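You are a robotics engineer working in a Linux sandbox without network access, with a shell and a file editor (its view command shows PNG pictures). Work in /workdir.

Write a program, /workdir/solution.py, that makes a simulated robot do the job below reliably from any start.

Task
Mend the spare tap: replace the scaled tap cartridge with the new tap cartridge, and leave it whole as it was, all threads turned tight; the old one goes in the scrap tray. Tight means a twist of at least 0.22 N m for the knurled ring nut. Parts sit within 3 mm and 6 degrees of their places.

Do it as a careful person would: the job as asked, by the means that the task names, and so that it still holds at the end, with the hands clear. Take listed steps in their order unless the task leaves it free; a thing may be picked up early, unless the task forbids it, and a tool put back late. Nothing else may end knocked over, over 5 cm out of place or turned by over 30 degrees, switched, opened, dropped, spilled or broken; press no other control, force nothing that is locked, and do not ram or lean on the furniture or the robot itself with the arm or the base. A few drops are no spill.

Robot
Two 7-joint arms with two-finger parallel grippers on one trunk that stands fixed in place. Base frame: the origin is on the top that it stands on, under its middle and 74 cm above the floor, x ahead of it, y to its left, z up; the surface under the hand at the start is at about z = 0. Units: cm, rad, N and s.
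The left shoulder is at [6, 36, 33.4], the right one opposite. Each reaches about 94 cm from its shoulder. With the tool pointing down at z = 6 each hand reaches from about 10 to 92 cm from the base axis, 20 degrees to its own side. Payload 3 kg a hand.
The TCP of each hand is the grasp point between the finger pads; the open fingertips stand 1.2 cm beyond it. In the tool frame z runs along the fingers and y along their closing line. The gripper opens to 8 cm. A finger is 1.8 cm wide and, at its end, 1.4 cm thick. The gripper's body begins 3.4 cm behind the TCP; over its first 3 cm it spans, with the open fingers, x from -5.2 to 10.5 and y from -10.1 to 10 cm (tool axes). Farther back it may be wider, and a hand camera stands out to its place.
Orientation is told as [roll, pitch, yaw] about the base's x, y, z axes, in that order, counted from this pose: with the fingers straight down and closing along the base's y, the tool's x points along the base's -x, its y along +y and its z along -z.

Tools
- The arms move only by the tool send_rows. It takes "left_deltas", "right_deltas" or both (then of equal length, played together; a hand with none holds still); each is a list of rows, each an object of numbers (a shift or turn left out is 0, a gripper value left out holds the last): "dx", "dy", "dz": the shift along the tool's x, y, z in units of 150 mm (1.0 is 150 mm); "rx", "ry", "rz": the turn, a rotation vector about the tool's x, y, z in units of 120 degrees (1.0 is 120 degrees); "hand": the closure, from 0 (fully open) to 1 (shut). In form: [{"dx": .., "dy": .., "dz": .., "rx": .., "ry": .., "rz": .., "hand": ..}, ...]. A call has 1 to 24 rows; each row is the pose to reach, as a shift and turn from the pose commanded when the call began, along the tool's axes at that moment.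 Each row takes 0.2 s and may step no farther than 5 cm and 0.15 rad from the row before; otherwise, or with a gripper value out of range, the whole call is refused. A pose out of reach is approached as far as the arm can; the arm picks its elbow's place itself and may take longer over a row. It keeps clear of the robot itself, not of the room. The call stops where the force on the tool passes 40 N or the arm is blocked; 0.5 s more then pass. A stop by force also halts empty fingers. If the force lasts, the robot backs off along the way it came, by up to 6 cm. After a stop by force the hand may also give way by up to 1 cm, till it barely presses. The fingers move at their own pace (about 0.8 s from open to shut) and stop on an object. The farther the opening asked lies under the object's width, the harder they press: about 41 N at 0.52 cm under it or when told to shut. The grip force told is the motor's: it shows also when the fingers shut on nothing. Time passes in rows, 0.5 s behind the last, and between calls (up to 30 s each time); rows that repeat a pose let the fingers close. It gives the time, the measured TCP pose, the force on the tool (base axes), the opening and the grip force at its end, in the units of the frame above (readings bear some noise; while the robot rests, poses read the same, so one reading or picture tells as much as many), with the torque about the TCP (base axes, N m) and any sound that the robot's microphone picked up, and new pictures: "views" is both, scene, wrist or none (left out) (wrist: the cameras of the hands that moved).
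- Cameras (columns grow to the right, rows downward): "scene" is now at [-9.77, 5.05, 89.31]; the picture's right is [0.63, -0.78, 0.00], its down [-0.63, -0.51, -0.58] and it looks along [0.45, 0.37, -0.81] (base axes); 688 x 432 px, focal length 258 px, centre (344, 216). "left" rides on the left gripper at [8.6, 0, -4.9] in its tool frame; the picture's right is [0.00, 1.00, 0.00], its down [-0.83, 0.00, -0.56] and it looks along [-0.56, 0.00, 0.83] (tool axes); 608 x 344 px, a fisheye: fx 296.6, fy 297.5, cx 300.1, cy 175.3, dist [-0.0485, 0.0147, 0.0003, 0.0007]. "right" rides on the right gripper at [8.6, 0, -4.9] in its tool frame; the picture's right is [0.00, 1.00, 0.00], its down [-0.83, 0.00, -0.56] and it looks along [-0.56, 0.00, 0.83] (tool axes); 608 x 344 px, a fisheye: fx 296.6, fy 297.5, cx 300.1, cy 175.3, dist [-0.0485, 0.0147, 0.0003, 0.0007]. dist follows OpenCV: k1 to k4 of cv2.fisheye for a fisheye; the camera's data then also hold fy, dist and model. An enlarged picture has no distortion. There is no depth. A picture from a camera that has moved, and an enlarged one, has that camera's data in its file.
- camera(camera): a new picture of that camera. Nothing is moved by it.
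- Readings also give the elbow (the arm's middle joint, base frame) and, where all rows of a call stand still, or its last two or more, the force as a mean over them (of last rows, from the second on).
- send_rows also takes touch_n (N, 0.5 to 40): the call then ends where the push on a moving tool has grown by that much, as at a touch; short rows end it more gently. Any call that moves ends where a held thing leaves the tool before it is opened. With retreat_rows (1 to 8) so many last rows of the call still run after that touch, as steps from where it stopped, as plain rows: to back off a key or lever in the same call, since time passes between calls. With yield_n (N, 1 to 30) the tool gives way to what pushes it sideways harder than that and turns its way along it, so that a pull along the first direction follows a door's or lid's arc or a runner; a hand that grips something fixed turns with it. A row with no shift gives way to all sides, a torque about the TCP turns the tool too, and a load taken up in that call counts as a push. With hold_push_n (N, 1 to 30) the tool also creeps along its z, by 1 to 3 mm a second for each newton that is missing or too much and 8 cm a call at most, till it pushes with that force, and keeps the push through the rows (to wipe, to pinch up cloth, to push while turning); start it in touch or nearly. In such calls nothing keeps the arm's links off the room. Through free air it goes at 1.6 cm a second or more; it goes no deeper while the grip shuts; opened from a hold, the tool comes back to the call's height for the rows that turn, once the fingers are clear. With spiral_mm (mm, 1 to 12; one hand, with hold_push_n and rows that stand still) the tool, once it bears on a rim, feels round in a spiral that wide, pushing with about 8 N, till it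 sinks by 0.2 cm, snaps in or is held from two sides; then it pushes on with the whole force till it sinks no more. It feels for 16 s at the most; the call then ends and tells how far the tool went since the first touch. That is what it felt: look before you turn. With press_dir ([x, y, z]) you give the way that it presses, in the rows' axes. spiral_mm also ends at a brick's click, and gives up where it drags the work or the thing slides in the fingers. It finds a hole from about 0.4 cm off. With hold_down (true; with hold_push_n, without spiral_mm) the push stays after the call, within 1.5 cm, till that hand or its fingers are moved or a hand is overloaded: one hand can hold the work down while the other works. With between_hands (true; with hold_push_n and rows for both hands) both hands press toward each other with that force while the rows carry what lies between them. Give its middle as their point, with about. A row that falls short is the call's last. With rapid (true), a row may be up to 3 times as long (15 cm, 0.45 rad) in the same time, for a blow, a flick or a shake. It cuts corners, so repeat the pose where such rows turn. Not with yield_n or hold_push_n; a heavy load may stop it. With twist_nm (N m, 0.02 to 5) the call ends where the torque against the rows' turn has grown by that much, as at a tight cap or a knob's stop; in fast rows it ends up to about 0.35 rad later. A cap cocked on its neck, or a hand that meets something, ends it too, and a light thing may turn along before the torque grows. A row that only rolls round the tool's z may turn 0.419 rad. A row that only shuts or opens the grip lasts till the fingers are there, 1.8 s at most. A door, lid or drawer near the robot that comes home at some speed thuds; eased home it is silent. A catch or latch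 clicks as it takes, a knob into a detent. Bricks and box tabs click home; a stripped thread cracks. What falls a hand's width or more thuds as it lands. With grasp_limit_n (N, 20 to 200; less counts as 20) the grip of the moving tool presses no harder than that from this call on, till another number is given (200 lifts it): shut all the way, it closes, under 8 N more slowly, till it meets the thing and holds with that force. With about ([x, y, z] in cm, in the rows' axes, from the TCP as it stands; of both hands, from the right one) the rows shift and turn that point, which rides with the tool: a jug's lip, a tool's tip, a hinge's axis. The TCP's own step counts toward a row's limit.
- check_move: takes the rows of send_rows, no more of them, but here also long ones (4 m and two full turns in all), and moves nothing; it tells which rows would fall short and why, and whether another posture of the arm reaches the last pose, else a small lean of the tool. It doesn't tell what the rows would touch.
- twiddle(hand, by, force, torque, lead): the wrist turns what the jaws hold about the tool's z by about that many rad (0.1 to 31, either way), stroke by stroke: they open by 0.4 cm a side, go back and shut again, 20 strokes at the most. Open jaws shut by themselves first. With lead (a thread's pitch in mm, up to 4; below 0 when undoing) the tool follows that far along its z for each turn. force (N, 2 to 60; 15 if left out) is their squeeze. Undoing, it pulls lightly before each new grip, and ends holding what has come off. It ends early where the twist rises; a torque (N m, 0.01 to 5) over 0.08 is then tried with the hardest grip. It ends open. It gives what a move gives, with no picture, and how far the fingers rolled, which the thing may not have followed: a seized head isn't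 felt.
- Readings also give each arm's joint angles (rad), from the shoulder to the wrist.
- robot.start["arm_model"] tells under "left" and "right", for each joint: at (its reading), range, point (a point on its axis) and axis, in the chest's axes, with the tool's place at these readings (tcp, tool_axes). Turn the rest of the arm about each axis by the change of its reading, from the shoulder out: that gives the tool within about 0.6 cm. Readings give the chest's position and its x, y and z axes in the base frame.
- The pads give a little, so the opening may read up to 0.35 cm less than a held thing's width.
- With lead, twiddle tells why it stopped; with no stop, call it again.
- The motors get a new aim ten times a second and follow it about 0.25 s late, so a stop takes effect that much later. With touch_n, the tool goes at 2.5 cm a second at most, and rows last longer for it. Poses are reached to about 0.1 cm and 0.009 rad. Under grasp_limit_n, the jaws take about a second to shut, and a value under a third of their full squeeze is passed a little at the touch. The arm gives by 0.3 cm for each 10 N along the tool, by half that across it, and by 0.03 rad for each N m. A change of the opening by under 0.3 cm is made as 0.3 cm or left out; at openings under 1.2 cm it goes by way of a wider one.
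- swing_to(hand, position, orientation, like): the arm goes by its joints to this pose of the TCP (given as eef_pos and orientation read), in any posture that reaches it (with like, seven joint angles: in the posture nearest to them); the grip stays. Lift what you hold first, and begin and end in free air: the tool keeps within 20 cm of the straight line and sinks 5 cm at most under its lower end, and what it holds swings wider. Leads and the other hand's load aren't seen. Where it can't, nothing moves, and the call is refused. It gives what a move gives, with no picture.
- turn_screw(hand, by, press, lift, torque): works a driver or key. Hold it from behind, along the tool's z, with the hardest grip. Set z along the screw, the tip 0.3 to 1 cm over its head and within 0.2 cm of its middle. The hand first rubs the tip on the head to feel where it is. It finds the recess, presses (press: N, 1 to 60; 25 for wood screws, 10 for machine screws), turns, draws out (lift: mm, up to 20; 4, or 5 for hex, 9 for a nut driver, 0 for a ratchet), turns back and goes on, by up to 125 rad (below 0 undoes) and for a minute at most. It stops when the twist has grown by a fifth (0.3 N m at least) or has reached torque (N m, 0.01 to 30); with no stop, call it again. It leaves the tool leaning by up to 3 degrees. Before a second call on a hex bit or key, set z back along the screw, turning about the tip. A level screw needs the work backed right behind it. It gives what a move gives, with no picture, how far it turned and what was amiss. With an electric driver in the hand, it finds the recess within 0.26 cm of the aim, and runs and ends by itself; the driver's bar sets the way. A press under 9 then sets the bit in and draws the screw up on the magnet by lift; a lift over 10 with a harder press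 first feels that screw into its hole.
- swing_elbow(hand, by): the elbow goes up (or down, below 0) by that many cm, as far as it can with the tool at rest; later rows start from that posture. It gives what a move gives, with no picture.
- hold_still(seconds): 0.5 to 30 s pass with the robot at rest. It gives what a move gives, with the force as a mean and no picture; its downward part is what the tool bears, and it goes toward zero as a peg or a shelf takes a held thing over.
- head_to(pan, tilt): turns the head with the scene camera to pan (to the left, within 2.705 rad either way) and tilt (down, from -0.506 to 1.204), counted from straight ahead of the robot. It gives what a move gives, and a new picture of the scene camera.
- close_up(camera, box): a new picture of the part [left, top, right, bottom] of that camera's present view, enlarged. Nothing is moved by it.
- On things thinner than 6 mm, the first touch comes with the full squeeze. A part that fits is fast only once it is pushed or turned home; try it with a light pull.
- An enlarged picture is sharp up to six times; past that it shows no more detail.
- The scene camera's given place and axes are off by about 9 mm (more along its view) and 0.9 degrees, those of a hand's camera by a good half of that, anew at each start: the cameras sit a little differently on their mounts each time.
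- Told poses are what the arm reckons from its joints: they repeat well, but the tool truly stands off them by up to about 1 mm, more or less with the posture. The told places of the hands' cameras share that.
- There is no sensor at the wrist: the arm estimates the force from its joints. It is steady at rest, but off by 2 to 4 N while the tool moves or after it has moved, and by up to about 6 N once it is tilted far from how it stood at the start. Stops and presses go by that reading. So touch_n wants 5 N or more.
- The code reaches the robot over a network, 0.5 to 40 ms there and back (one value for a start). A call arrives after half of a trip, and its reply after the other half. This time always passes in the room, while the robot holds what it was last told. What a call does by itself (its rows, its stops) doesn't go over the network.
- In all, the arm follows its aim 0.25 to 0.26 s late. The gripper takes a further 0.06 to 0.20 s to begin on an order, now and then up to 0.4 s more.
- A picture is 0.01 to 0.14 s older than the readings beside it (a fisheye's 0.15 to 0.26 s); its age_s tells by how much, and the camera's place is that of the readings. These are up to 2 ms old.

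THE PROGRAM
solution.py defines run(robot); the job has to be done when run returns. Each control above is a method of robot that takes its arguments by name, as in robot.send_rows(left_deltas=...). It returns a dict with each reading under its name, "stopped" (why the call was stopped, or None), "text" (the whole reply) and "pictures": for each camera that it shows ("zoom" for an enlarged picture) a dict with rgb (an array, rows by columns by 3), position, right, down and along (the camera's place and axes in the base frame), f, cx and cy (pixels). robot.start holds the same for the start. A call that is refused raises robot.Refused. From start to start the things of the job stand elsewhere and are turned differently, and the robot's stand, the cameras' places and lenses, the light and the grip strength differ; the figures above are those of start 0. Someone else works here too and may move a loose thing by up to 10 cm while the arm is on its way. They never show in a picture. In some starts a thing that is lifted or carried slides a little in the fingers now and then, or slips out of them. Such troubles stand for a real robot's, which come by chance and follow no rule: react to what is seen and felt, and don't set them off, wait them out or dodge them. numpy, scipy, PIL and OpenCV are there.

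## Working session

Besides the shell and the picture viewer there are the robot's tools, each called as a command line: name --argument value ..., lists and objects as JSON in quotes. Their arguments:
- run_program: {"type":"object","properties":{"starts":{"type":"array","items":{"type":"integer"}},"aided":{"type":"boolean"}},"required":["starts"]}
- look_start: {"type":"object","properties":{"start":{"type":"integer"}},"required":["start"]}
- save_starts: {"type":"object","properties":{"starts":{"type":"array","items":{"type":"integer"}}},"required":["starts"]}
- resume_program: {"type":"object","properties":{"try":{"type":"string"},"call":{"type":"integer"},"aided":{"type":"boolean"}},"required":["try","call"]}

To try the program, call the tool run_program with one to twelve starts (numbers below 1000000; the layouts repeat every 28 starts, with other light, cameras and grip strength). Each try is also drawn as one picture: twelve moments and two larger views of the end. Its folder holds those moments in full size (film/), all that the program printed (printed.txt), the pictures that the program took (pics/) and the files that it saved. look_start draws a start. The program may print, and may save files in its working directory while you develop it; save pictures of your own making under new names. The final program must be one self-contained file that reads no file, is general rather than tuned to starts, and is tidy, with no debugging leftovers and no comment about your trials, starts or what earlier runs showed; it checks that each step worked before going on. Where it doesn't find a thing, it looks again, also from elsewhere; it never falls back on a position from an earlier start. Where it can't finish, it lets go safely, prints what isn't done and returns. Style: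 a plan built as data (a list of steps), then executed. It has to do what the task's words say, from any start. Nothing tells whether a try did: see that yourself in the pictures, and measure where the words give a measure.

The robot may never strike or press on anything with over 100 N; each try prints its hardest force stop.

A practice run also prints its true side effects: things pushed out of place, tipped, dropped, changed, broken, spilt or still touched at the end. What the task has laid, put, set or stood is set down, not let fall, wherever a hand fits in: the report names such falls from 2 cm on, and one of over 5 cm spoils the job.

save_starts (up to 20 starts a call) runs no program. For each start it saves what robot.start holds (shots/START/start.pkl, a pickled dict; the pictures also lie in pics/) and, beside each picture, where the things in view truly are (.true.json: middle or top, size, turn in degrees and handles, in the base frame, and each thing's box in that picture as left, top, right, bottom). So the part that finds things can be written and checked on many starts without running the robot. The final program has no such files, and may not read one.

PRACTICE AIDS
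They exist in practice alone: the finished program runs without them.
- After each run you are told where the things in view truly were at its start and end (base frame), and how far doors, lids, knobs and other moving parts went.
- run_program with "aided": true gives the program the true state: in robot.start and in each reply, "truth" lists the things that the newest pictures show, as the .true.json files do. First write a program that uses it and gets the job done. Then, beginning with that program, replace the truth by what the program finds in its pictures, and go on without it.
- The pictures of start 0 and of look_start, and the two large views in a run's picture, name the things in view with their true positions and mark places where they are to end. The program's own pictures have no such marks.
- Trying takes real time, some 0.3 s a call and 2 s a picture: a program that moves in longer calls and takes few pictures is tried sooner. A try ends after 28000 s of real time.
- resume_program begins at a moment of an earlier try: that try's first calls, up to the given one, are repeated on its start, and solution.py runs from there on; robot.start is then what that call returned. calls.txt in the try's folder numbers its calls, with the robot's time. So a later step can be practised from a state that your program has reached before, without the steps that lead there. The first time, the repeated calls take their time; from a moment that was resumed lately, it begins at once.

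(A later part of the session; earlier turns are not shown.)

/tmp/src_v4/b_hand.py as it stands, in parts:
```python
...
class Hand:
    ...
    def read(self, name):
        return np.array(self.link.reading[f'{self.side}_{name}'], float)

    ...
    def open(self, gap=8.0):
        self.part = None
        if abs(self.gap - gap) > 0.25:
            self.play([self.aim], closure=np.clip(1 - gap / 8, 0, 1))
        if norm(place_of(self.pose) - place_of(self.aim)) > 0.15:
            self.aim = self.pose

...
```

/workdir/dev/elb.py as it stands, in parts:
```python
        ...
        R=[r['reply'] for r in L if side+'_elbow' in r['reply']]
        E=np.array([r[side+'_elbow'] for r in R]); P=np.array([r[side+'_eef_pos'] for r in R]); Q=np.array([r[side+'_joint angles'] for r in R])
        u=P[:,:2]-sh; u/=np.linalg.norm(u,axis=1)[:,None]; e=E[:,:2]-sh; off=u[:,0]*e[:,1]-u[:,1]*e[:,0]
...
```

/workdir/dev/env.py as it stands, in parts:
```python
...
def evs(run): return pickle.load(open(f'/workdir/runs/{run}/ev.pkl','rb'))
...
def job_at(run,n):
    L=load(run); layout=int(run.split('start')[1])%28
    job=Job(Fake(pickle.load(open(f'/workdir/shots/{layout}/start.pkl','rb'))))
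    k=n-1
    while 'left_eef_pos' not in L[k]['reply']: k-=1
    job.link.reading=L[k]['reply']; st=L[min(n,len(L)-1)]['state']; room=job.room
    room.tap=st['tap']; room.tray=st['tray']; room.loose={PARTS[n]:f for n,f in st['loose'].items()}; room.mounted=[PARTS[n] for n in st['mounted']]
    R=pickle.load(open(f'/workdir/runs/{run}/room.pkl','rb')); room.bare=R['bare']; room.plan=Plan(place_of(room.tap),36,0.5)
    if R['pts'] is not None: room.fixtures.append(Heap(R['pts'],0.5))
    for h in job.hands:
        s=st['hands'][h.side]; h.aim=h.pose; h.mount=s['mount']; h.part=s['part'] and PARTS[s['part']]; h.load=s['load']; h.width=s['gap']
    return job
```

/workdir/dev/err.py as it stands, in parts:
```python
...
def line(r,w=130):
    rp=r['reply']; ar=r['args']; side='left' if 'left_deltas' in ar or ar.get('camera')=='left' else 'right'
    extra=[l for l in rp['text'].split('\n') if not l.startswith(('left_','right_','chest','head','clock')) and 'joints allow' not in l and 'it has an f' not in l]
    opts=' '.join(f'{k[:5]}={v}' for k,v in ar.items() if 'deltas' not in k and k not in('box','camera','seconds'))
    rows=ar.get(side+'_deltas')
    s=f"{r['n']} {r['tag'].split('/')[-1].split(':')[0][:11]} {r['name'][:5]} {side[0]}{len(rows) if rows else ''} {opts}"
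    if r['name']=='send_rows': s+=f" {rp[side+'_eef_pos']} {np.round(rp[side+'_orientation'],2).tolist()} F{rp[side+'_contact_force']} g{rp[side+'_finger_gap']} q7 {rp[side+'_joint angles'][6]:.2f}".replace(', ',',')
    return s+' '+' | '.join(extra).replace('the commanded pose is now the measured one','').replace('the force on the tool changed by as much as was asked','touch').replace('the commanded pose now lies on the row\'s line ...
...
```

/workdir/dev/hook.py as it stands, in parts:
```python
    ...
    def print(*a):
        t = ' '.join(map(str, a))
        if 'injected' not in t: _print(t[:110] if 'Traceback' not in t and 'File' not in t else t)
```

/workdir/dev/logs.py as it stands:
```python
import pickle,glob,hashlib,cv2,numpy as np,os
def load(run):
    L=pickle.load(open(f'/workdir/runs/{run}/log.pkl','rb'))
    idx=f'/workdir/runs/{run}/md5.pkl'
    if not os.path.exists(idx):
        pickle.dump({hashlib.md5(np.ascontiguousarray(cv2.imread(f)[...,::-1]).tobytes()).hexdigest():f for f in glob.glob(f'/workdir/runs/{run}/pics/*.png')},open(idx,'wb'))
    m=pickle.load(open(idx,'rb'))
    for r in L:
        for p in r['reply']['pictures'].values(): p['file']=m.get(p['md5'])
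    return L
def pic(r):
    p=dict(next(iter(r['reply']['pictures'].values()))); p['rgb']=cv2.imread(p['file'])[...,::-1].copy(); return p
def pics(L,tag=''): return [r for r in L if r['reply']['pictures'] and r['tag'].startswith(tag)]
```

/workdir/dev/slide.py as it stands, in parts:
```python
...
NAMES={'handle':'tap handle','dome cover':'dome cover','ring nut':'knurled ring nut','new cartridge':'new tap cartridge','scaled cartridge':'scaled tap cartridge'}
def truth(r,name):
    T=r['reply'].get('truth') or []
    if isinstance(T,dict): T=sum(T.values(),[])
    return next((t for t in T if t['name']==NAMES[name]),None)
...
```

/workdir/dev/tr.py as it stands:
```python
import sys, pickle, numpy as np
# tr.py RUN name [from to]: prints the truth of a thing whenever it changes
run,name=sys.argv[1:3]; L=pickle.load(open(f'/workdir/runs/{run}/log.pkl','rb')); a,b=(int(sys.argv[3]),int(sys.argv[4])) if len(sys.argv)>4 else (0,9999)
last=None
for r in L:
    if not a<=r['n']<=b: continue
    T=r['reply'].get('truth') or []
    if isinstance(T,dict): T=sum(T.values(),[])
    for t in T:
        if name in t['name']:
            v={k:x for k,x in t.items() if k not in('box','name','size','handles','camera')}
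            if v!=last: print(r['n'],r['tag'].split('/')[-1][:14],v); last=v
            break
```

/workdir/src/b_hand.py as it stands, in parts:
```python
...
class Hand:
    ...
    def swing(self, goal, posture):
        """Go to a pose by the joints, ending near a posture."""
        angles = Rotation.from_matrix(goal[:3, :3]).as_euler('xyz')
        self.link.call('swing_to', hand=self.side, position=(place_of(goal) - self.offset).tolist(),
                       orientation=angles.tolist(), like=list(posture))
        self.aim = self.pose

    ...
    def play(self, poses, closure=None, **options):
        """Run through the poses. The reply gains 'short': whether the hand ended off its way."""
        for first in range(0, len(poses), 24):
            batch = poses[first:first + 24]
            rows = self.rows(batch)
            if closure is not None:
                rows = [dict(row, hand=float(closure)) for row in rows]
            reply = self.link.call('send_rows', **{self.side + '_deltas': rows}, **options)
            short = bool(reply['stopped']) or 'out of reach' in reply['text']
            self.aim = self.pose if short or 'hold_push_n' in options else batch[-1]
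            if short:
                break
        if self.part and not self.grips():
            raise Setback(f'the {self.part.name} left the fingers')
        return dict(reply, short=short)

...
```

run_program --starts '[0,3,6,12,17,26]' --aided true

```text
start 0: the program ran to its end; ended at 2304 s after 1546 calls; force stops 1, the hardest at 40 N; side effects: none; picture: runs/029_start0/film.png
truly, at the start (base frame, cm): new tap cartridge middle [24.6, 32.5, 4.2], turned -102.0 degrees; tap handle middle [35.5, 28.9, 15.0], turned -90.0 degrees; dome cover middle [35.5, 25.5, 12.3], turned -90.0 degrees; scrap tray top [22.8, 11.2, 0.4], turned 11.0 degrees; filter housing middle [39.1, 69.0, 6.9], turned -90.0 degrees; filter housing middle [30.3, 69.0, 6.9], turned -90.0 degrees; pump unit middle [52.5, -9.5, 7.6], turned -90.0 degrees; filter housing middle [21.5, 69.0, 6.9], turned -90.0 degrees; leaflet middle [57.6, 20.7, 13.3], turned -103.0 degrees; turned pump stand middle [52.5, -9.5, 5.0], turned -90.0 degrees; soap flask middle [43.5, -11.5, 5.6], turned -90.0 degrees
truly, at the end (base frame, cm): 
INJ tilt new ca 83 -> [37.1, 12.0, 1.9] t90
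DRAG new ca 108 [37.1, 12.0, 1.9] t90 -> [36.7, 11.4, 1.9] t90 [np.float64(1.5)]
new: the new cartridge could not be taken squarely
INJ tilt handle 546 -> [14.0, 20.2, 1.7] t0
DRAG handle 591 [14.0, 20.2, 1.7] t0 -> [21.2, 20.5, 1.7] t0 [np.float64(7.5)]
handle: the right hand was held up: out of reach
handle: the left hand was held up: stopped in row 23 (left hand): the arm was blocked (hand on something outsi
handle: the left hand was held up: stopped in row 2 (left hand): the arm was blocked; the commanded pose is no
handle: the left hand was held up: stopped in row 2 (left hand): the arm was blocked; the commanded pose is no
handle: the left hand was held up: stopped in row 3 (left hand): the arm was blocked (hand on something outsid
FAILED handle it went wrong too often 887
INJ tilt dome c 925 -> [13.3, 17.2, 1.1] t180
DRAG dome c 950 [13.3, 17.2, 1.1] t180 -> [13.3, 17.2, 1.1] t180 []
DRAG dome c 1163 [14.6, -1.8, 2.4] t90 -> [14.7, -5.4, 1.1] t0 [np.float64(7.5)]
dome c: the dome cover has been moved
dome c: the dome cover has been moved
INJ drop ring n 1364 -> [15.7, 21.0, 1.2] t180
DRAG ring n 1387 [15.7, 21.0, 1.2] t180 -> [12.1, 14.9, 1.2] t180 [np.float64(7.5)]
INJ drop scaled 1461 -> [22.5, 11.2, 4.6] t0
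DRAG scaled 1486 [22.5, 11.2, 4.6] t0 -> [21.9, 11.0, 4.6] t0 [np.float64(4.5)]
The tap is mended.
real 3136

start 3: the program ran to its end; ended at 1397 s after 904 calls; force stops 0; side effects: tap nut was dropped, not set down; tap worn was dropped, not set down; tap handle was dropped, not set down; picture: runs/029_start3/film.png
truly, at the start (base frame, cm): new tap cartridge middle [41.3, 35.1, 4.2], turned 161.0 degrees; tap handle middle [35.5, 28.9, 15.0], turned -90.0 degrees; dome cover middle [35.5, 25.5, 12.3], turned -90.0 degrees; scrap tray top [18.7, 13.1, 0.4], turned 30.0 degrees; pump unit middle [52.5, -9.5, 7.6], turned -90.0 degrees; turned pump stand middle [52.5, -9.5, 5.0], turned -90.0 degrees; soap flask middle [43.5, -11.5, 5.6], turned -90.0 degrees; leaflet middle [60.4, 34.9, 13.3], turned -89.0 degrees; rail bow middle [52.4, -31.0, 7.5], turned -90.0 degrees; filter housing middle [39.1, 69.0, 6.9], turned -90.0 degrees; leaflet middle [67.9, -29.5, 13.3], turned -90.0 degrees; filter housing middle [30.3, 69.0, 6.9], turned -90.0 degrees; pump collar middle [35.0, -13.0, 1.0], turned -90.0 degrees; brush pot middle [28.5, -3.0, 2.4], turned -90.0 degrees
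truly, at the end (base frame, cm): new tap cartridge middle [35.1, 12.0, 4.2], turned -31.0 degrees; tap handle middle [47.8, 8.9, 1.7], turned 180.0 degrees; knurled ring nut middle [26.7, 36.0, 1.2], turned -93.0 degrees; dome cover middle [25.1, 24.0, 1.1], turned -89.0 degrees; scaled tap cartridge middle [17.8, 12.4, 2.0], turned -70.0 degrees; scrap tray top [18.8, 13.0, 0.4], turned 30.0 degrees; scrap tray middle [18.8, 13.0, 1.1], turned 30.0 degrees; brush pot middle [28.5, -3.0, 2.4], turned -90.0 degrees; pump head middle [27.0, -13.8, 1.1], turned -90.0 degrees; pump collar middle [35.0, -13.0, 1.0], turned -90.0 degrees; soap flask middle [43.5, -11.5, 5.6], turned -90.0 degrees; filter housing middle [30.3, 69.0, 6.9], turned -90.0 degrees; filter housing middle [21.5, 69.0, 6.9], turned -90.0 degrees; filter housing middle [39.1, 69.0, 6.9], turned -90.0 degrees; pump unit middle [52.6, -9.5, 7.6], turned -91.0 degrees; turned pump stand middle [52.6, -9.5, 5.0], turned -92.0 degrees
INJ tilt new ca 84 -> [40.7, 10.6, 1.9] t90
DRAG new ca 117 [40.7, 10.6, 1.9] t90 -> [40.6, 7.9, 1.8] t90 [np.float64(7.5)]
INJ drop handle 264 -> [42.6, 9.6, 1.7] t0
DRAG handle 289 [42.6, 9.6, 1.7] t0 -> [42.6, 3.8, 1.7] t0 [np.float64(6.0)]
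INJ drop dome c 363 -> [25.0, 28.1, 1.1] t0
DRAG dome c 387 [25.0, 28.1, 1.1] t0 -> [25.6, 27.0, 1.1] t0 [np.float64(1.5)]
INJ drop ring n 486 -> [44.5, 16.4, 1.2] t0
DRAG ring n 510 [44.5, 16.4, 1.2] t0 -> [46.3, 17.3, 1.2] t0 [np.float64(3.0)]
INJ drop scaled 590 -> [22.5, 14.9, 4.6] t0
DRAG scaled 614 [22.5, 14.9, 4.6] t0 -> [18.5, 11.2, 2.1] t90 [np.float64(4.5)]
scaled: the scaled cartridge is not in the tray
scaled: the scaled cartridge is not in the tray
The tap is mended.
real 1785

start 6: the program ran to its end; ended at 1653 s after 1145 calls; force stops 0; side effects: pressed on wallx- with the arm or base; picture: runs/029_start6/film.png
truly, at the start (base frame, cm): new tap cartridge middle [30.6, 36.1, 4.2], turned -149.0 degrees; tap handle middle [35.5, 28.9, 15.0], turned -90.0 degrees; dome cover middle [35.5, 25.5, 12.3], turned -90.0 degrees; scrap tray top [19.9, 23.1, 0.4], turned -90.0 degrees; pump unit middle [52.5, -9.5, 7.6], turned -90.0 degrees; leaflet middle [56.6, 25.9, 13.3], turned -96.0 degrees; filter housing middle [39.1, 69.0, 6.9], turned -90.0 degrees; filter housing middle [30.3, 69.0, 6.9], turned -90.0 degrees; turned pump stand middle [52.5, -9.5, 5.0], turned -90.0 degrees; filter housing middle [21.5, 69.0, 6.9], turned -90.0 degrees; soap flask middle [43.5, -11.5, 5.6], turned -90.0 degrees
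truly, at the end (base frame, cm): new tap cartridge middle [29.6, 12.1, 4.2], turned 180.0 degrees; tap handle middle [20.7, 6.2, 1.7], turned -175.0 degrees; knurled ring nut middle [17.6, 12.2, 1.2], turned -90.0 degrees; dome cover middle [38.7, 10.7, 1.1], turned 147.0 degrees; scaled tap cartridge middle [21.9, 26.0, 4.6], turned -30.0 degrees; scrap tray top [20.3, 27.9, 0.4], turned -98.0 degrees; scrap tray middle [20.3, 27.9, 1.1], turned -98.0 degrees; brush pot middle [28.5, -3.0, 2.4], turned -90.0 degrees; leaflet middle [56.6, 25.9, 13.3], turned -96.0 degrees; filter housing middle [30.3, 69.0, 6.9], turned -90.0 degrees; pump head middle [27.0, -13.8, 1.1], turned -90.0 degrees; filter housing middle [21.5, 69.0, 6.9], turned -90.0 degrees; filter housing middle [39.1, 69.0, 6.9], turned -90.0 degrees; pump collar middle [35.0, -13.0, 1.0], turned -90.0 degrees; soap flask middle [43.5, -11.5, 5.6], turned -90.0 degrees
new: the right hand was held up: stopped in row 5 (right hand): the force on the tool changed by as much as wa
INJ tilt new ca 87 -> [36.0, 13.0, 1.9] t90
DRAG new ca 113 [36.0, 13.0, 1.9] t90 -> [34.8, 11.0, 1.8] t90 [np.float64(6.0)]
INJ tilt handle 235 -> [21.4, -0.1, 1.2] t175
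DRAG handle 260 [21.4, -0.1, 1.2] t175 -> [19.1, 3.5, 1.2] t175 [np.float64(4.5)]
handle: the right hand was held up: stopped in row 5 (right hand): the force on the tool changed by as much as
handle: the right hand was held up: stopped in row 6 (right hand): the force on the tool changed by as much as
handle: the handle left the fingers
INJ tilt dome c 584 -> [10.8, 16.6, 1.1] t180
DRAG dome c 609 [10.8, 16.6, 1.1] t180 -> [10.8, 16.6, 1.1] t180 []
dome c: the right hand was held up: stopped in row 14 (right hand): the arm was blocked (forearm on something 
INJ tilt ring n 813 -> [13.5, 9.7, 1.9] t77
DRAG ring n 839 [13.5, 9.7, 1.9] t77 -> [12.5, 11.6, 1.9] t78 [np.float64(4.5)]
ring n: the right hand was held up: stopped in row 15 (right hand): the arm was blocked (forearm on something 
ring n: the right hand finds no way
INJ drop scaled 1070 -> [21.9, 26.1, 4.6] t0
DRAG scaled 1094 [21.9, 26.1, 4.6] t0 -> [21.9, 26.6, 4.6] t0 [np.float64(3.0)]
The tap is mended.
real 2143

start 12: the program ran to its end; ended at 1091 s after 693 calls; force stops 1, the hardest at 40 N; side effects: tap worn was dropped, not set down; picture: runs/029_start12/film.png
truly, at the start (base frame, cm): new tap cartridge middle [43.4, 17.6, 4.2], turned -135.0 degrees; tap handle middle [35.5, 28.9, 15.0], turned -90.0 degrees; dome cover middle [35.5, 25.5, 12.3], turned -90.0 degrees; scrap tray top [22.1, 12.1, 0.4], turned -38.0 degrees; leaflet middle [58.6, 18.7, 13.3], turned -91.0 degrees; pump unit middle [52.5, -9.5, 7.6], turned -90.0 degrees; turned pump stand middle [52.5, -9.5, 5.0], turned -90.0 degrees; filter housing middle [39.1, 69.0, 6.9], turned -90.0 degrees; soap flask middle [43.5, -11.5, 5.6], turned -90.0 degrees; filter housing middle [30.3, 69.0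, 6.9], turned -90.0 degrees
truly, at the end (base frame, cm): 
INJ drop new ca 70 -> [42.4, 16.2, 4.2] t0
DRAG new ca 94 [42.4, 16.2, 4.2] t0 -> [37.5, 13.4, 1.6] t90 [np.float64(7.5)]
handle: there is no room for the handle
handle: there is no room for the handle
handle: there is no room for the handle
handle: there is no room for the handle
handle: there is no room for the handle
handle: there is no room for the handle
FAILED handle it went wrong too often 233
dome c: the right hand was held up: stopped in row 6 (right hand): the force on the tool passed its limit at 4
dome c: the dome cover does not sit in the fingers as it should
DRAG dome c 315 [24.9, 27.2, 1.1] t0 -> [24.9, 27.2, 1.1] t0 []
DRAG dome c 355 [24.9, 27.2, 1.1] t0 -> [24.9, 27.2, 1.1] t0 []
dome c: no hand can get at the dome cover
DRAG dome c 410 [24.9, 27.2, 1.1] t0 -> [24.9, 27.2, 1.1] t0 []
DRAG dome c 410 [24.9, 27.2, 1.1] t0 -> [24.9, 27.2, 1.1] t0 []
dome c: no hand can get at the dome cover
DRAG dome c 412 [24.9, 27.2, 1.1] t0 -> [24.9, 27.2, 1.1] t0 []
DRAG dome c 412 [24.9, 27.2, 1.1] t0 -> [24.9, 27.2, 1.1] t0 []
dome c: no hand can get at the dome cover
DRAG dome c 414 [24.9, 27.2, 1.1] t0 -> [24.9, 27.2, 1.1] t0 []
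DRAG dome c 414 [24.9, 27.2, 1.1] t0 -> [24.9, 27.2, 1.1] t0 []
dome c: no hand can get at the dome cover
FAILED dome c it went wrong too often 414
INJ drop ring n 462 -> [27.6, 16.6, 1.2] t180
DRAG ring n 486 [27.6, 16.6, 1.2] t180 -> [26.5, 18.6, 1.2] t180 [np.float64(3.0)]
ring n: the right hand was held up: stopped in row 3 (right hand): the force on the tool changed by as much as
ring n: the right hand was held up: stopped in row 3 (right hand): the force on the tool changed by as much as
ring n: the right hand was held up: stopped in row 3 (right hand): the force on the tool changed by as much as
ring n: the right hand was held up: stopped in row 3 (right hand): the force on the tool changed by as much as
ring n: the right hand was held up: stopped in row 6 (right hand): the force on the tool changed by as much as
FAILED ring n it went wrong too often 593
INJ drop scaled 617 -> [23.1, 13.3, 4.6] t0
DRAG scaled 641 [23.1, 13.3, 4.6] t0 -> [23.1, 13.3, 4.6] t0 [np.float64(3.0)]
The tap is mended.
real 1471

start 17: the program ran to its end; ended at 2515 s after 1633 calls; force stops 1, the hardest at 40 N; side effects: tap nut was dropped, not set down; tap worn was dropped, not set down; tap handle was dropped, not set down; picture: runs/029_start17/film.png
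truly, at the start (base frame, cm): new tap cartridge middle [40.4, 59.6, 4.2], turned -153.0 degrees; tap handle middle [35.5, 38.9, 15.0], turned -90.0 degrees; dome cover middle [35.5, 35.5, 12.3], turned -90.0 degrees; scrap tray top [29.4, 21.1, 0.4], turned -31.0 degrees; pump unit middle [52.5, 0.5, 7.6], turned -90.0 degrees; soap flask middle [43.5, -1.5, 5.6], turned -90.0 degrees; turned pump stand middle [52.5, 0.5, 5.0], turned -90.0 degrees; rail bow middle [52.4, -21.0, 7.5], turned -90.0 degrees; leaflet middle [58.5, 32.1, 13.3], turned -100.0 degrees; filter housing middle [39.1, 79.0, 6.9], turned -90.0 degrees; filter housing middle [30.3, 79.0, 6.9], turned -90.0 degrees; pump collar middle [35.0, -3.0, 1.0], turned -90.0 degrees; filter housing middle [21.5, 79.0, 6.9], turned -90.0 degrees; leaflet middle [67.9, -19.5, 13.3], turned -90.0 degrees
truly, at the end (base frame, cm): 
INJ drop new ca 85 -> [43.5, 27.3, 1.6] t90
DRAG new ca 112 [43.5, 27.3, 1.6] t90 -> [39.1, 21.1, 1.6] t90 [np.float64(7.5)]
DRAG new ca 142 [39.1, 21.1, 1.6] t90 -> [39.1, 15.4, 1.6] t90 [np.float64(6.0)]
new: the right hand was held up: out of reach
INJ drop handle 429 -> [32.2, 26.2, 1.7] t0
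DRAG handle 454 [32.2, 26.2, 1.7] t0 -> [35.1, 21.3, 1.7] t0 [np.float64(6.0)]
handle: the handle could not be taken squarely
handle: the handle did not come to rest
handle: the handle could not be taken squarely
handle: the handle did not come to rest
INJ tilt dome c 1259 -> [26.5, 31.0, 1.1] t0
DRAG dome c 1283 [26.5, 31.0, 1.1] t0 -> [29.4, 26.1, 1.1] t0 [np.float64(6.0)]
INJ drop ring n 1380 -> [34.4, 20.7, 1.2] t180
DRAG ring n 1405 [34.4, 20.7, 1.2] t180 -> [36.2, 17.9, 1.2] t180 [np.float64(4.5)]
INJ drop scaled 1478 -> [29.3, 23.6, 4.2] t0
DRAG scaled 1502 [29.3, 23.6, 4.2] t0 -> [29.3, 23.6, 4.2] t0 [np.float64(4.5)]
DRAG scaled 1539 [31.6, 18.4, 1.7] t90 -> [31.2, 19.9, 1.7] t90 [np.float64(7.5)]
DRAG scaled 1568 [31.2, 19.9, 1.7] t90 -> [32.2, 23.4, 1.9] t90 [np.float64(6.0)]
The tap is mended.
real 3352

start 26: the program ran to its end; ended at 1469 s after 936 calls; force stops 1, the hardest at 40 N; side effects: none; picture: runs/029_start26/film.png
truly, at the start (base frame, cm): new tap cartridge middle [23.3, 32.3, 4.2], turned -142.0 degrees; tap handle middle [35.5, 33.9, 15.0], turned -90.0 degrees; dome cover middle [35.5, 30.5, 12.3], turned -90.0 degrees; scrap tray top [25.0, 15.1, 0.4], turned -32.0 degrees; pump unit middle [52.5, -4.5, 7.6], turned -90.0 degrees; leaflet middle [55.8, 28.1, 13.3], turned -73.0 degrees; soap flask middle [43.5, -6.5, 5.6], turned -90.0 degrees; turned pump stand middle [52.5, -4.5, 5.0], turned -90.0 degrees
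truly, at the end (base frame, cm): new tap cartridge middle [40.2, 12.4, 4.2], turned 120.0 degrees; tap handle middle [11.2, 6.5, 1.7], turned 0.0 degrees; knurled ring nut middle [14.6, 19.9, 1.2], turned 55.0 degrees; dome cover middle [2.1, 7.6, 1.1], turned -174.0 degrees; scaled tap cartridge middle [13.2, 14.0, 4.2], turned -130.0 degrees; scrap tray top [25.0, 15.1, 0.4], turned -32.0 degrees; scrap tray middle [25.0, 15.1, 1.1], turned -32.0 degrees; brush pot middle [28.5, 2.0, 2.4], turned -90.0 degrees; pump head middle [27.0, -8.8, 1.1], turned -90.0 degrees; knob brush middle [2.0, -14.7, 4.0], turned -94.0 degrees; pump collar middle [35.0, -8.0, 1.0], turned -90.0 degrees; soap flask middle [43.5, -6.5, 5.6], turned -90.0 degrees; filter housing middle [30.3, 74.0, 6.9], turned -90.0 degrees; filter housing middle [21.5, 74.0, 6.9], turned -90.0 degrees; filter housing middle [39.1, 74.0, 6.9], turned -90.0 degrees; pump unit middle [52.5, -4.5, 7.6], turned -90.0 degrees
INJ tilt new ca 77 -> [38.5, 16.6, 1.9] t90
DRAG new ca 136 [38.5, 16.6, 1.9] t90 -> [42.2, 11.5, 1.6] t90 [np.float64(7.5)]
INJ drop handle 238 -> [9.0, 2.7, 1.7] t0
DRAG handle 259 [9.0, 2.7, 1.7] t0 -> [9.0, 2.7, 1.7] t0 []
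INJ drop dome c 371 -> [-0.7, 7.3, 2.4] t101
DRAG dome c 444 [2.1, 7.6, 1.1] t180 -> [2.1, 7.6, 1.1] t180 []
DRAG dome c 524 [2.1, 7.6, 1.1] t180 -> [2.1, 7.6, 1.1] t180 []
DRAG dome c 530 [2.1, 7.6, 1.1] t180 -> [2.1, 7.6, 1.1] t180 []
dome c: no hand can get at the dome cover
DRAG dome c 532 [2.1, 7.6, 1.1] t180 -> [2.1, 7.6, 1.1] t180 []
DRAG dome c 532 [2.1, 7.6, 1.1] t180 -> [2.1, 7.6, 1.1] t180 []
dome c: no hand can get at the dome cover
DRAG dome c 534 [2.1, 7.6, 1.1] t180 -> [2.1, 7.6, 1.1] t180 []
DRAG dome c 534 [2.1, 7.6, 1.1] t180 -> [2.1, 7.6, 1.1] t180 []
dome c: no hand can get at the dome cover
DRAG dome c 536 [2.1, 7.6, 1.1] t180 -> [2.1, 7.6, 1.1] t180 []
DRAG dome c 536 [2.1, 7.6, 1.1] t180 -> [2.1, 7.6, 1.1] t180 []
dome c: no hand can get at the dome cover
DRAG dome c 538 [2.1, 7.6, 1.1] t180 -> [2.1, 7.6, 1.1] t180 []
DRAG dome c 538 [2.1, 7.6, 1.1] t180 -> [2.1, 7.6, 1.1] t180 []
dome c: no hand can get at the dome cover
FAILED dome c it went wrong too often 538
INJ tilt ring n 594 -> [14.1, 20.0, 1.2] t0
DRAG ring n 623 [14.1, 20.0, 1.2] t0 -> [13.2, 18.7, 1.2] t0 [np.float64(6.0)]
INJ tilt scaled 711 -> [23.7, 25.7, 1.9] t90
DRAG scaled 736 [23.7, 25.7, 1.9] t90 -> [25.1, 26.5, 1.8] t90 [np.float64(1.5)]
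DRAG scaled 760 [25.1, 26.5, 1.8] t90 -> [21.6, 26.0, 1.6] t90 [np.float64(1.5)]
scaled: the scaled cartridge is not in the tray
FAILED scaled the scrap tray was not found 925
The tap is mended.
real 1962
```

```bash
cd /workdir; python3 dev/tr.py 029_start3 nut 470 600 | cut -c1-130; echo; python3 dev/tr.py 029_start3 handle 250 340 | cut -c1-130; echo; python3 dev/tr.py 029_start3 dome 350 440 | cut -c1-130; ls runs/029_start3; grep -i -m5 drop runs/029_start3/*.txt | cut -c1-300
```

```text
470 regrip_nut:rig {'centre': [35.5, 25.5, 11.9], 'yaw': 21.0, 'tilt': 0, 'foot_top_z': [10.7, 13.0]}
471 unscrew:right {'centre': [35.5, 25.5, 12.0], 'yaw': -63.0, 'tilt': 0, 'foot_top_z': [10.9, 13.2]}
472 regrip_nut:rig {'centre': [35.5, 25.5, 12.0], 'yaw': -63.0, 'tilt': 0, 'foot_top_z': [10.8, 13.1]}
476 unscrew:right {'centre': [35.4, 25.5, 12.7], 'yaw': -63.0, 'tilt': 0, 'foot_top_z': [11.6, 13.9]}
477 lift_off:right {'centre': [35.4, 25.5, 13.6], 'yaw': -63.0, 'tilt': 0, 'foot_top_z': [12.4, 14.7]}
478 lift_off:right {'centre': [35.4, 25.5, 17.0], 'yaw': -63.0, 'tilt': 0, 'foot_top_z': [15.8, 18.1]}
479 sight_load:rig {'centre': [35.4, 25.5, 16.9], 'yaw': -63.0, 'tilt': 0, 'foot_top_z': [15.8, 18.1]}
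483 set_aside:righ {'centre': [44.7, 16.5, 16.8], 'yaw': -63.0, 'tilt': 0, 'foot_top_z': [15.7, 18.0]}
484 set_aside:righ {'centre': [44.5, 16.4, 1.2], 'yaw': -63.0, 'tilt': 0, 'foot_top_z': [0.0, 2.3]}
520 drag_free:ring {'centre': [44.5, 16.4, 1.1], 'yaw': -63.0, 'tilt': 0, 'foot_top_z': [0.0, 2.3]}
521 drag_free:ring {'centre': [46.3, 17.3, 1.1], 'yaw': -64.0, 'tilt': 0, 'foot_top_z': [0.0, 2.3]}
522 drag_free:ring {'centre': [46.3, 17.3, 1.2], 'yaw': -64.0, 'tilt': 0, 'foot_top_z': [0.0, 2.3]}
554 pick:right:rin {'centre': [46.4, 17.2, 1.2], 'yaw': -63.0, 'tilt': 0, 'foot_top_z': [0.0, 2.3]}
555 pick:right:rin {'centre': [46.4, 17.2, 3.2], 'yaw': -63.0, 'tilt': 0, 'foot_top_z': [2.0, 4.3]}
556 sight_load:rig {'centre': [46.4, 17.2, 3.1], 'yaw': -63.0, 'tilt': 0, 'foot_top_z': [2.0, 4.3]}
557 sight_load:rig {'centre': [46.4, 17.2, 3.2], 'yaw': -63.0, 'tilt': 0, 'foot_top_z': [2.0, 4.3]}
561 travel:right {'centre': [26.7, 36.0, 5.1], 'yaw': -93.0, 'tilt': 0, 'foot_top_z': [3.9, 6.3]}
562 sight_load:rig {'centre': [26.7, 36.0, 5.1], 'yaw': -93.0, 'tilt': 0, 'foot_top_z': [3.9, 6.2]}
564 set_down:right {'centre': [26.7, 36.0, 1.7], 'yaw': -93.0, 'tilt': 0, 'foot_top_z': [0.5, 2.9]}
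565 set_down:right {'centre': [26.7, 36.0, 1.2], 'yaw': -93.0, 'tilt': 0, 'foot_top_z': [0.0, 2.3]}

250 pick:right:han {'centre': [35.5, 28.9, 15.0], 'yaw': -90.0, 'tilt': 3, 'foot_top_z': [13.0, 17.0]}
255 lift_off:right {'centre': [35.5, 28.9, 15.8], 'yaw': -90.0, 'tilt': 3, 'foot_top_z': [13.8, 17.8]}
256 lift_off:right {'centre': [35.5, 28.8, 17.4], 'yaw': -90.0, 'tilt': 3, 'foot_top_z': [15.4, 19.4]}
257 sight_load:rig {'centre': [35.5, 28.8, 17.5], 'yaw': -90.0, 'tilt': 3, 'foot_top_z': [15.5, 19.5]}
261 set_aside:righ {'centre': [39.7, 7.5, 17.1], 'yaw': 0.0, 'tilt': 8, 'foot_top_z': [14.6, 19.6]}
262 set_aside:righ {'centre': [42.6, 9.6, 1.7], 'yaw': -22.0, 'tilt': 0, 'foot_top_z': [0.0, 3.4]}
297 drag_free:hand {'centre': [42.6, 3.9, 1.7], 'yaw': -22.0, 'tilt': 0, 'foot_top_z': [0.0, 3.4]}
298 drag_free:hand {'centre': [42.6, 3.8, 1.7], 'yaw': -22.0, 'tilt': 0, 'foot_top_z': [0.0, 3.4]}
328 pick:right:han {'centre': [42.6, 3.9, 1.7], 'yaw': -21.0, 'tilt': 0, 'foot_top_z': [0.0, 3.4]}
329 pick:right:han {'centre': [42.6, 3.8, 3.7], 'yaw': -21.0, 'tilt': 0, 'foot_top_z': [2.0, 5.4]}
330 sight_load:rig {'centre': [42.6, 3.8, 3.7], 'yaw': -21.0, 'tilt': 0, 'foot_top_z': [2.0, 5.5]}
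334 travel:right {'centre': [47.9, 9.0, 8.2], 'yaw': -173.0, 'tilt': 1, 'foot_top_z': [6.4, 9.9]}
335 travel:right {'centre': [47.8, 8.9, 5.7], 'yaw': -180.0, 'tilt': 1, 'foot_top_z': [3.9, 7.5]}
336 sight_load:rig {'centre': [47.9, 8.9, 5.7], 'yaw': -180.0, 'tilt': 1, 'foot_top_z': [3.9, 7.5]}
338 set_down:right {'centre': [47.9, 8.9, 2.4], 'yaw': 180.0, 'tilt': 1, 'foot_top_z': [0.6, 4.1]}
339 set_down:right {'centre': [47.8, 8.9, 1.7], 'yaw': 180.0, 'tilt': 0, 'foot_top_z': [-0.1, 3.4]}
340 set_down:right {'centre': [47.8, 8.9, 1.7], 'yaw': 180.0, 'tilt': 0, 'foot_top_z': [0.0, 3.4]}

350 pick:right:dom {'centre': [35.5, 25.5, 12.3], 'yaw': -90.0, 'tilt': 0, 'foot_top_z': [11.2, 13.4]}
354 lift_off:right {'centre': [35.5, 25.5, 13.1], 'yaw': -90.0, 'tilt': 0, 'foot_top_z': [12.0, 14.2]}
355 lift_off:right {'centre': [35.5, 25.5, 16.9], 'yaw': -90.0, 'tilt': 0, 'foot_top_z': [15.8, 18.0]}
356 sight_load:rig {'centre': [35.6, 25.5, 16.9], 'yaw': -90.0, 'tilt': 0, 'foot_top_z': [15.8, 18.0]}
360 set_aside:righ {'centre': [25.1, 26.9, 22.0], 'yaw': -120.0, 'tilt': 1, 'foot_top_z': [20.9, 23.1]}
361 set_aside:righ {'centre': [25.0, 27.5, 1.4], 'yaw': -119.0, 'tilt': 8, 'foot_top_z': [-0.1, 3.0]}
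362 set_aside:righ {'centre': [25.0, 28.1, 1.1], 'yaw': -119.0, 'tilt': 0, 'foot_top_z': [0.0, 2.2]}
395 drag_free:dome {'centre': [25.6, 27.1, 1.1], 'yaw': -119.0, 'tilt': 0, 'foot_top_z': [0.0, 2.2]}
396 drag_free:dome {'centre': [25.6, 27.0, 1.1], 'yaw': -119.0, 'tilt': 0, 'foot_top_z': [0.0, 2.2]}
426 pick:right:dom {'centre': [25.6, 26.9, 1.1], 'yaw': -119.0, 'tilt': 0, 'foot_top_z': [0.0, 2.2]}
427 pick:right:dom {'centre': [25.6, 26.9, 3.2], 'yaw': -119.0, 'tilt': 0, 'foot_top_z': [2.1, 4.3]}
432 travel:right {'centre': [25.0, 23.9, 5.1], 'yaw': -89.0, 'tilt': 0, 'foot_top_z': [4.0, 6.2]}
435 set_down:right {'centre': [25.1, 23.9, 1.7], 'yaw': -89.0, 'tilt': 0, 'foot_top_z': [0.6, 2.9]}
436 set_down:right {'centre': [25.1, 24.0, 1.1], 'yaw': -89.0, 'tilt': 0, 'foot_top_z': [0.0, 2.2]}
calls.txt
ev.pkl
film
film.png
log.pkl
pics
printed.txt
room.pkl
solution.py
runs/029_start3/printed.txt:INJ drop handle 264 -> [42.6, 9.6, 1.7] t0
runs/029_start3/printed.txt:INJ drop dome c 363 -> [25.0, 28.1, 1.1] t0
runs/029_start3/printed.txt:INJ drop ring n 486 -> [44.5, 16.4, 1.2] t0
runs/029_start3/printed.txt:INJ drop scaled 590 -> [22.5, 14.9, 4.6] t0
```

```bash
cd /workdir; cat > /tmp/q.py <<'EOF'
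exec(open('/workdir/dev/env.py').read())
from slide import truth,NAMES
import glob,os
for d in sorted(glob.glob('runs/029*'))+['runs/028_start10','runs/028_start22','runs/028_start3','runs/028_start7','runs/028_start9','runs/028_start0','runs/028_start1','runs/028_start5']:
    run=os.path.basename(d); L=load(run); out=[]
    for name in NAMES:
        last=None; ev=[]
        for r in L:
            t=truth(r,name)
            if not t: continue
            held=any(h['part']==name for h in r['state']['hands'].values()) if r['state'] else False
            z=t['foot_top_z'][0]
            if last is not None and not held and last[0]-z>1.5 and z<3: ev.append(f"fall{last[0]-z:.0f}@{r['n']}")
            if held and (not ev or ev[-1]!='held'): ev.append('held')
            last=(z,held)
        if any('fall' in e for e in ev): out.append(name[:6]+' '+' '.join(ev))
    print(run,' | '.join(out))
EOF
python3 /tmp/q.py
```

```text
029_start0 handle held fall9@544 held fall3@639 held fall22@894 | dome c held fall8@923 held fall2@1138 held | ring n held fall27@1362 held | new ca held fall10@81 held | scaled held fall10@1459 held
029_start12 handle held fall4@278 | ring n held fall18@460 held | new ca held fall4@68 held | scaled held fall13@615 held
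029_start17 handle held fall17@427 held fall2@505 held | dome c held fall9@1257 held | ring n held fall18@1378 held | new ca held fall19@83 held | scaled held fall14@1476 held
029_start26 handle held fall23@236 held | dome c held fall18@369 held | ring n held fall9@592 held | new ca held fall14@75 held | scaled held fall10@709 held
029_start3 handle held fall15@262 held | dome c held fall21@361 held | ring n held fall16@484 held | new ca held fall15@82 held | scaled held fall13@588 held
029_start6 handle held fall10@233 held | dome c held fall8@582 held | ring n held fall8@811 held | new ca held fall10@85 held | scaled held fall10@1068 held
028_start10 new ca held fall13@239 held | scaled held fall8@167 held
028_start22 scaled held fall14@207 held
028_start3 dome c held fall18@90 held fall8@340 held
028_start7 handle held fall19@66 held
028_start9 handle held fall18@67 held
028_start0 handle held fall4@403 held | dome c held fall17@324 held
028_start1 dome c held fall26@90 held | ring n held fall27@179 held
028_start5 dome c held fall7@96 held | ring n held fall18@186 held
```

```bash
cd /workdir; cat > dev/bad.py <<'EOF'
"""Calls that were stopped or fell short, with their context."""
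exec(open('/workdir/dev/env.py').read())
for run in sys.argv[1:]:
    L=load(run); ev=evs(run); ends={e['n'] for e in ev if e['err']}
    for i,r in enumerate(L):
        rep=r['reply']
        if r['name'] in('send_rows','swing_to') and r['n'] in ends and (rep.get('stopped') or 'out of reach' in rep['text']):
            s='left' if 'left_deltas' in r['args'] or r['args'].get('hand')=='left' else 'right'
            print(run[4:],r['n'],'/'.join(t.split(':')[0] for t in r['tag'].split('/')),s,'tcp',np.round(rep[s+'_eef_pos']).tolist(),'rpy',np.round(rep[s+'_orientation'],1).tolist(),'elb',np.round(rep[s+'_elbow']).tolist(),'q',np.round(rep[s+'_joint angles'],1).tolist(),'F',np.round(rep[s+'_contact_force']).tolist(),'|',(rep.get('stopped') or rep['text'][rep['text'].find('out of reach')-40:][:150])[25:110])
EOF
python3 dev/bad.py 029_start6 029_start0 029_start12 029_start17 029_start26 029_start3
```

```text
start6 58 take_off/hold/take/pick right tcp [31.0, 36.0, 11.0] rpy [0.0, -0.0, -0.1] elb [12.0, -6.0, 44.0] q [1.5, 1.0, -0.4, 1.2, 0.3, 1.0, 1.2] F [0.0, 0.0, 2.0] | and): the force on the tool changed by as much as was asked; the commanded pose now l
start6 425 take_off/hold/take/pick right tcp [17.0, 6.0, 4.0] rpy [0.0, 0.0, 3.1] elb [0.0, -16.0, 59.0] q [-1.1, -0.5, 2.5, 2.5, 0.8, 0.3, -2.4] F [1.0, -1.0, 0.0] | and): the force on the tool changed by as much as was asked; the commanded pose now l
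start6 438 take_off/hold/take/pick right tcp [17.0, 6.0, 4.0] rpy [-0.0, -0.1, 3.1] elb [1.0, -16.0, 59.0] q [-1.1, -0.5, 2.5, 2.5, 1.0, 0.5, -2.5] F [-1.0, -1.0, 0.0] | and): the force on the tool changed by as much as was asked; the commanded pose now l
start6 506 take_off/hold/set_aside/travel right tcp [15.0, 6.0, 20.0] rpy [-0.0, -0.1, 2.8] elb [13.0, -34.0, 65.0] q [-0.9, 0.2, 2.2, 2.6, -0.2, 0.7, -1.3] F [-1.0, 0.0, -0.0] | and): the held thing left the tool; the commanded pose is now the measured one
start6 652 take_off/hold/set_aside/set_down/search/travel right tcp [19.0, -10.0, 28.0] rpy [0.0, 0.0, 1.8] elb [19.0, -57.0, 55.0] q [-1.2, 1.0, 2.4, 2.8, -0.6, 1.3, -0.2] F [-0.0, 0.0, -0.0] | hand): the arm was blocked (forearm on something outside); the commanded pose is now 
start6 970 take_off/hold/set_aside/travel right tcp [14.0, -6.0, 25.0] rpy [0.0, 0.8, -0.5] elb [20.0, -57.0, 54.0] q [-1.3, 1.0, 2.1, 3.0, -0.1, 0.8, 1.6] F [-0.0, 1.0, -3.0] | hand): the arm was blocked (forearm on something outside); the commanded pose is now 
start0 723 take_off/hold/take/pick right tcp [11.0, 17.0, 2.0] rpy [0.0, 0.1, -0.0] elb [12.0, -13.0, 56.0] q [1.3, 0.5, 0.2, 2.3, 0.0, 0.4, 1.4] F [1.0, 1.0, -2.0] | .2]
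right hand out of reach, approached as far as the arm can: row 6 (row 6: the arm 
start0 865 take_off/hold/set_aside/travel left tcp [65.0, 3.0, 30.0] rpy [0.0, 0.5, 0.5] elb [34.0, 34.0, 50.0] q [-0.2, 0.9, 0.9, 1.2, -0.2, 1.6, 1.2] F [2.0, 0.0, -2.0] | and): the arm was blocked (hand on something outside); the commanded pose is now the 
start0 873 take_off/hold/set_aside/travel left tcp [65.0, 3.0, 30.0] rpy [0.0, 0.5, 0.5] elb [31.0, 28.0, 53.0] q [0.2, 0.7, 0.3, 1.2, 0.2, 1.6, 0.9] F [1.0, -0.0, -1.0] | nd): the arm was blocked; the commanded pose is now the measured one
start0 880 take_off/hold/set_aside/travel left tcp [65.0, 3.0, 30.0] rpy [0.0, 0.5, 0.5] elb [31.0, 28.0, 53.0] q [0.2, 0.7, 0.3, 1.2, 0.2, 1.6, 0.9] F [1.0, 1.0, -2.0] | nd): the arm was blocked; the commanded pose is now the measured one
start0 887 take_off/hold/set_aside/travel left tcp [65.0, 3.0, 29.0] rpy [-0.0, 0.5, 0.5] elb [30.0, 29.0, 54.0] q [0.2, 0.6, 0.3, 1.3, 0.2, 1.5, 0.9] F [-0.0, -0.0, -2.0] | nd): the arm was blocked (hand on something outside); the commanded pose is now the m
start0 892 come_free/let_go/travel left tcp [65.0, 3.0, 23.0] rpy [-0.0, 0.5, 0.5] elb [32.0, 28.0, 52.0] q [0.2, 0.7, 0.3, 1.3, 0.2, 1.4, 0.9] F [-1.0, -0.0, -2.0] | nd): the force on the tool passed its limit at 40 N (the readings are from after the 
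start12 264 take_off/set_aside right tcp [25.0, 25.0, 12.0] rpy [-0.0, 0.6, 0.5] elb [22.0, -12.0, 48.0] q [0.9, 0.9, 0.4, 1.4, 0.1, 1.4, 0.7] F [-3.0, -1.0, 1.0] | and): the force on the tool passed its limit at 40 N (the readings are from after the
start12 534 take_off/hold/set_aside/set_down right tcp [25.0, 24.0, 6.0] rpy [-0.0, 0.2, -2.1] elb [26.0, -17.0, 51.0] q [0.6, 0.8, 0.7, 2.0, -1.0, 0.5, -2.2] F [-0.0, -1.0, -0.0] | and): the force on the tool changed by as much as was asked; the commanded pose now l
start12 546 take_off/hold/set_aside/set_down right tcp [25.0, 24.0, 6.0] rpy [0.0, 0.2, -2.1] elb [18.0, -14.0, 54.0] q [1.0, 0.6, 0.2, 2.0, -0.5, 0.4, -2.5] F [-0.0, 1.0, 1.0] | and): the force on the tool changed by as much as was asked; the commanded pose now l
start12 557 take_off/hold/set_aside/set_down right tcp [25.0, 24.0, 5.0] rpy [0.0, 0.2, -2.1] elb [18.0, -14.0, 54.0] q [1.0, 0.7, 0.3, 2.0, -0.6, 0.3, -2.5] F [-1.0, -1.0, 0.0] | and): the force on the tool changed by as much as was asked; the commanded pose now l
start12 568 take_off/hold/set_aside/set_down right tcp [25.0, 24.0, 5.0] rpy [0.0, 0.2, -2.1] elb [19.0, -14.0, 54.0] q [1.0, 0.7, 0.3, 2.0, -0.6, 0.4, -2.5] F [1.0, -2.0, 1.0] | and): the force on the tool changed by as much as was asked; the commanded pose now l
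start12 593 take_off/hold/take/pick right tcp [25.0, 22.0, 6.0] rpy [0.0, 0.0, 0.0] elb [9.0, -11.0, 54.0] q [1.5, 0.6, -0.3, 2.0, 0.3, 0.6, 1.1] F [-2.0, 1.0, 3.0] | and): the force on the tool changed by as much as was asked; the commanded pose now l
start17 224 take_off/hold/take/pick right tcp [13.0, 17.0, 3.0] rpy [0.0, -0.1, -3.1] elb [34.0, -22.0, 41.0] q [0.2, 1.2, 1.2, 2.1, -1.4, 1.0, -1.0] F [1.0, 0.0, 3.0] | 99]
right hand out of reach, approached as far as the arm can: row 5 (row 5: the arm 
```

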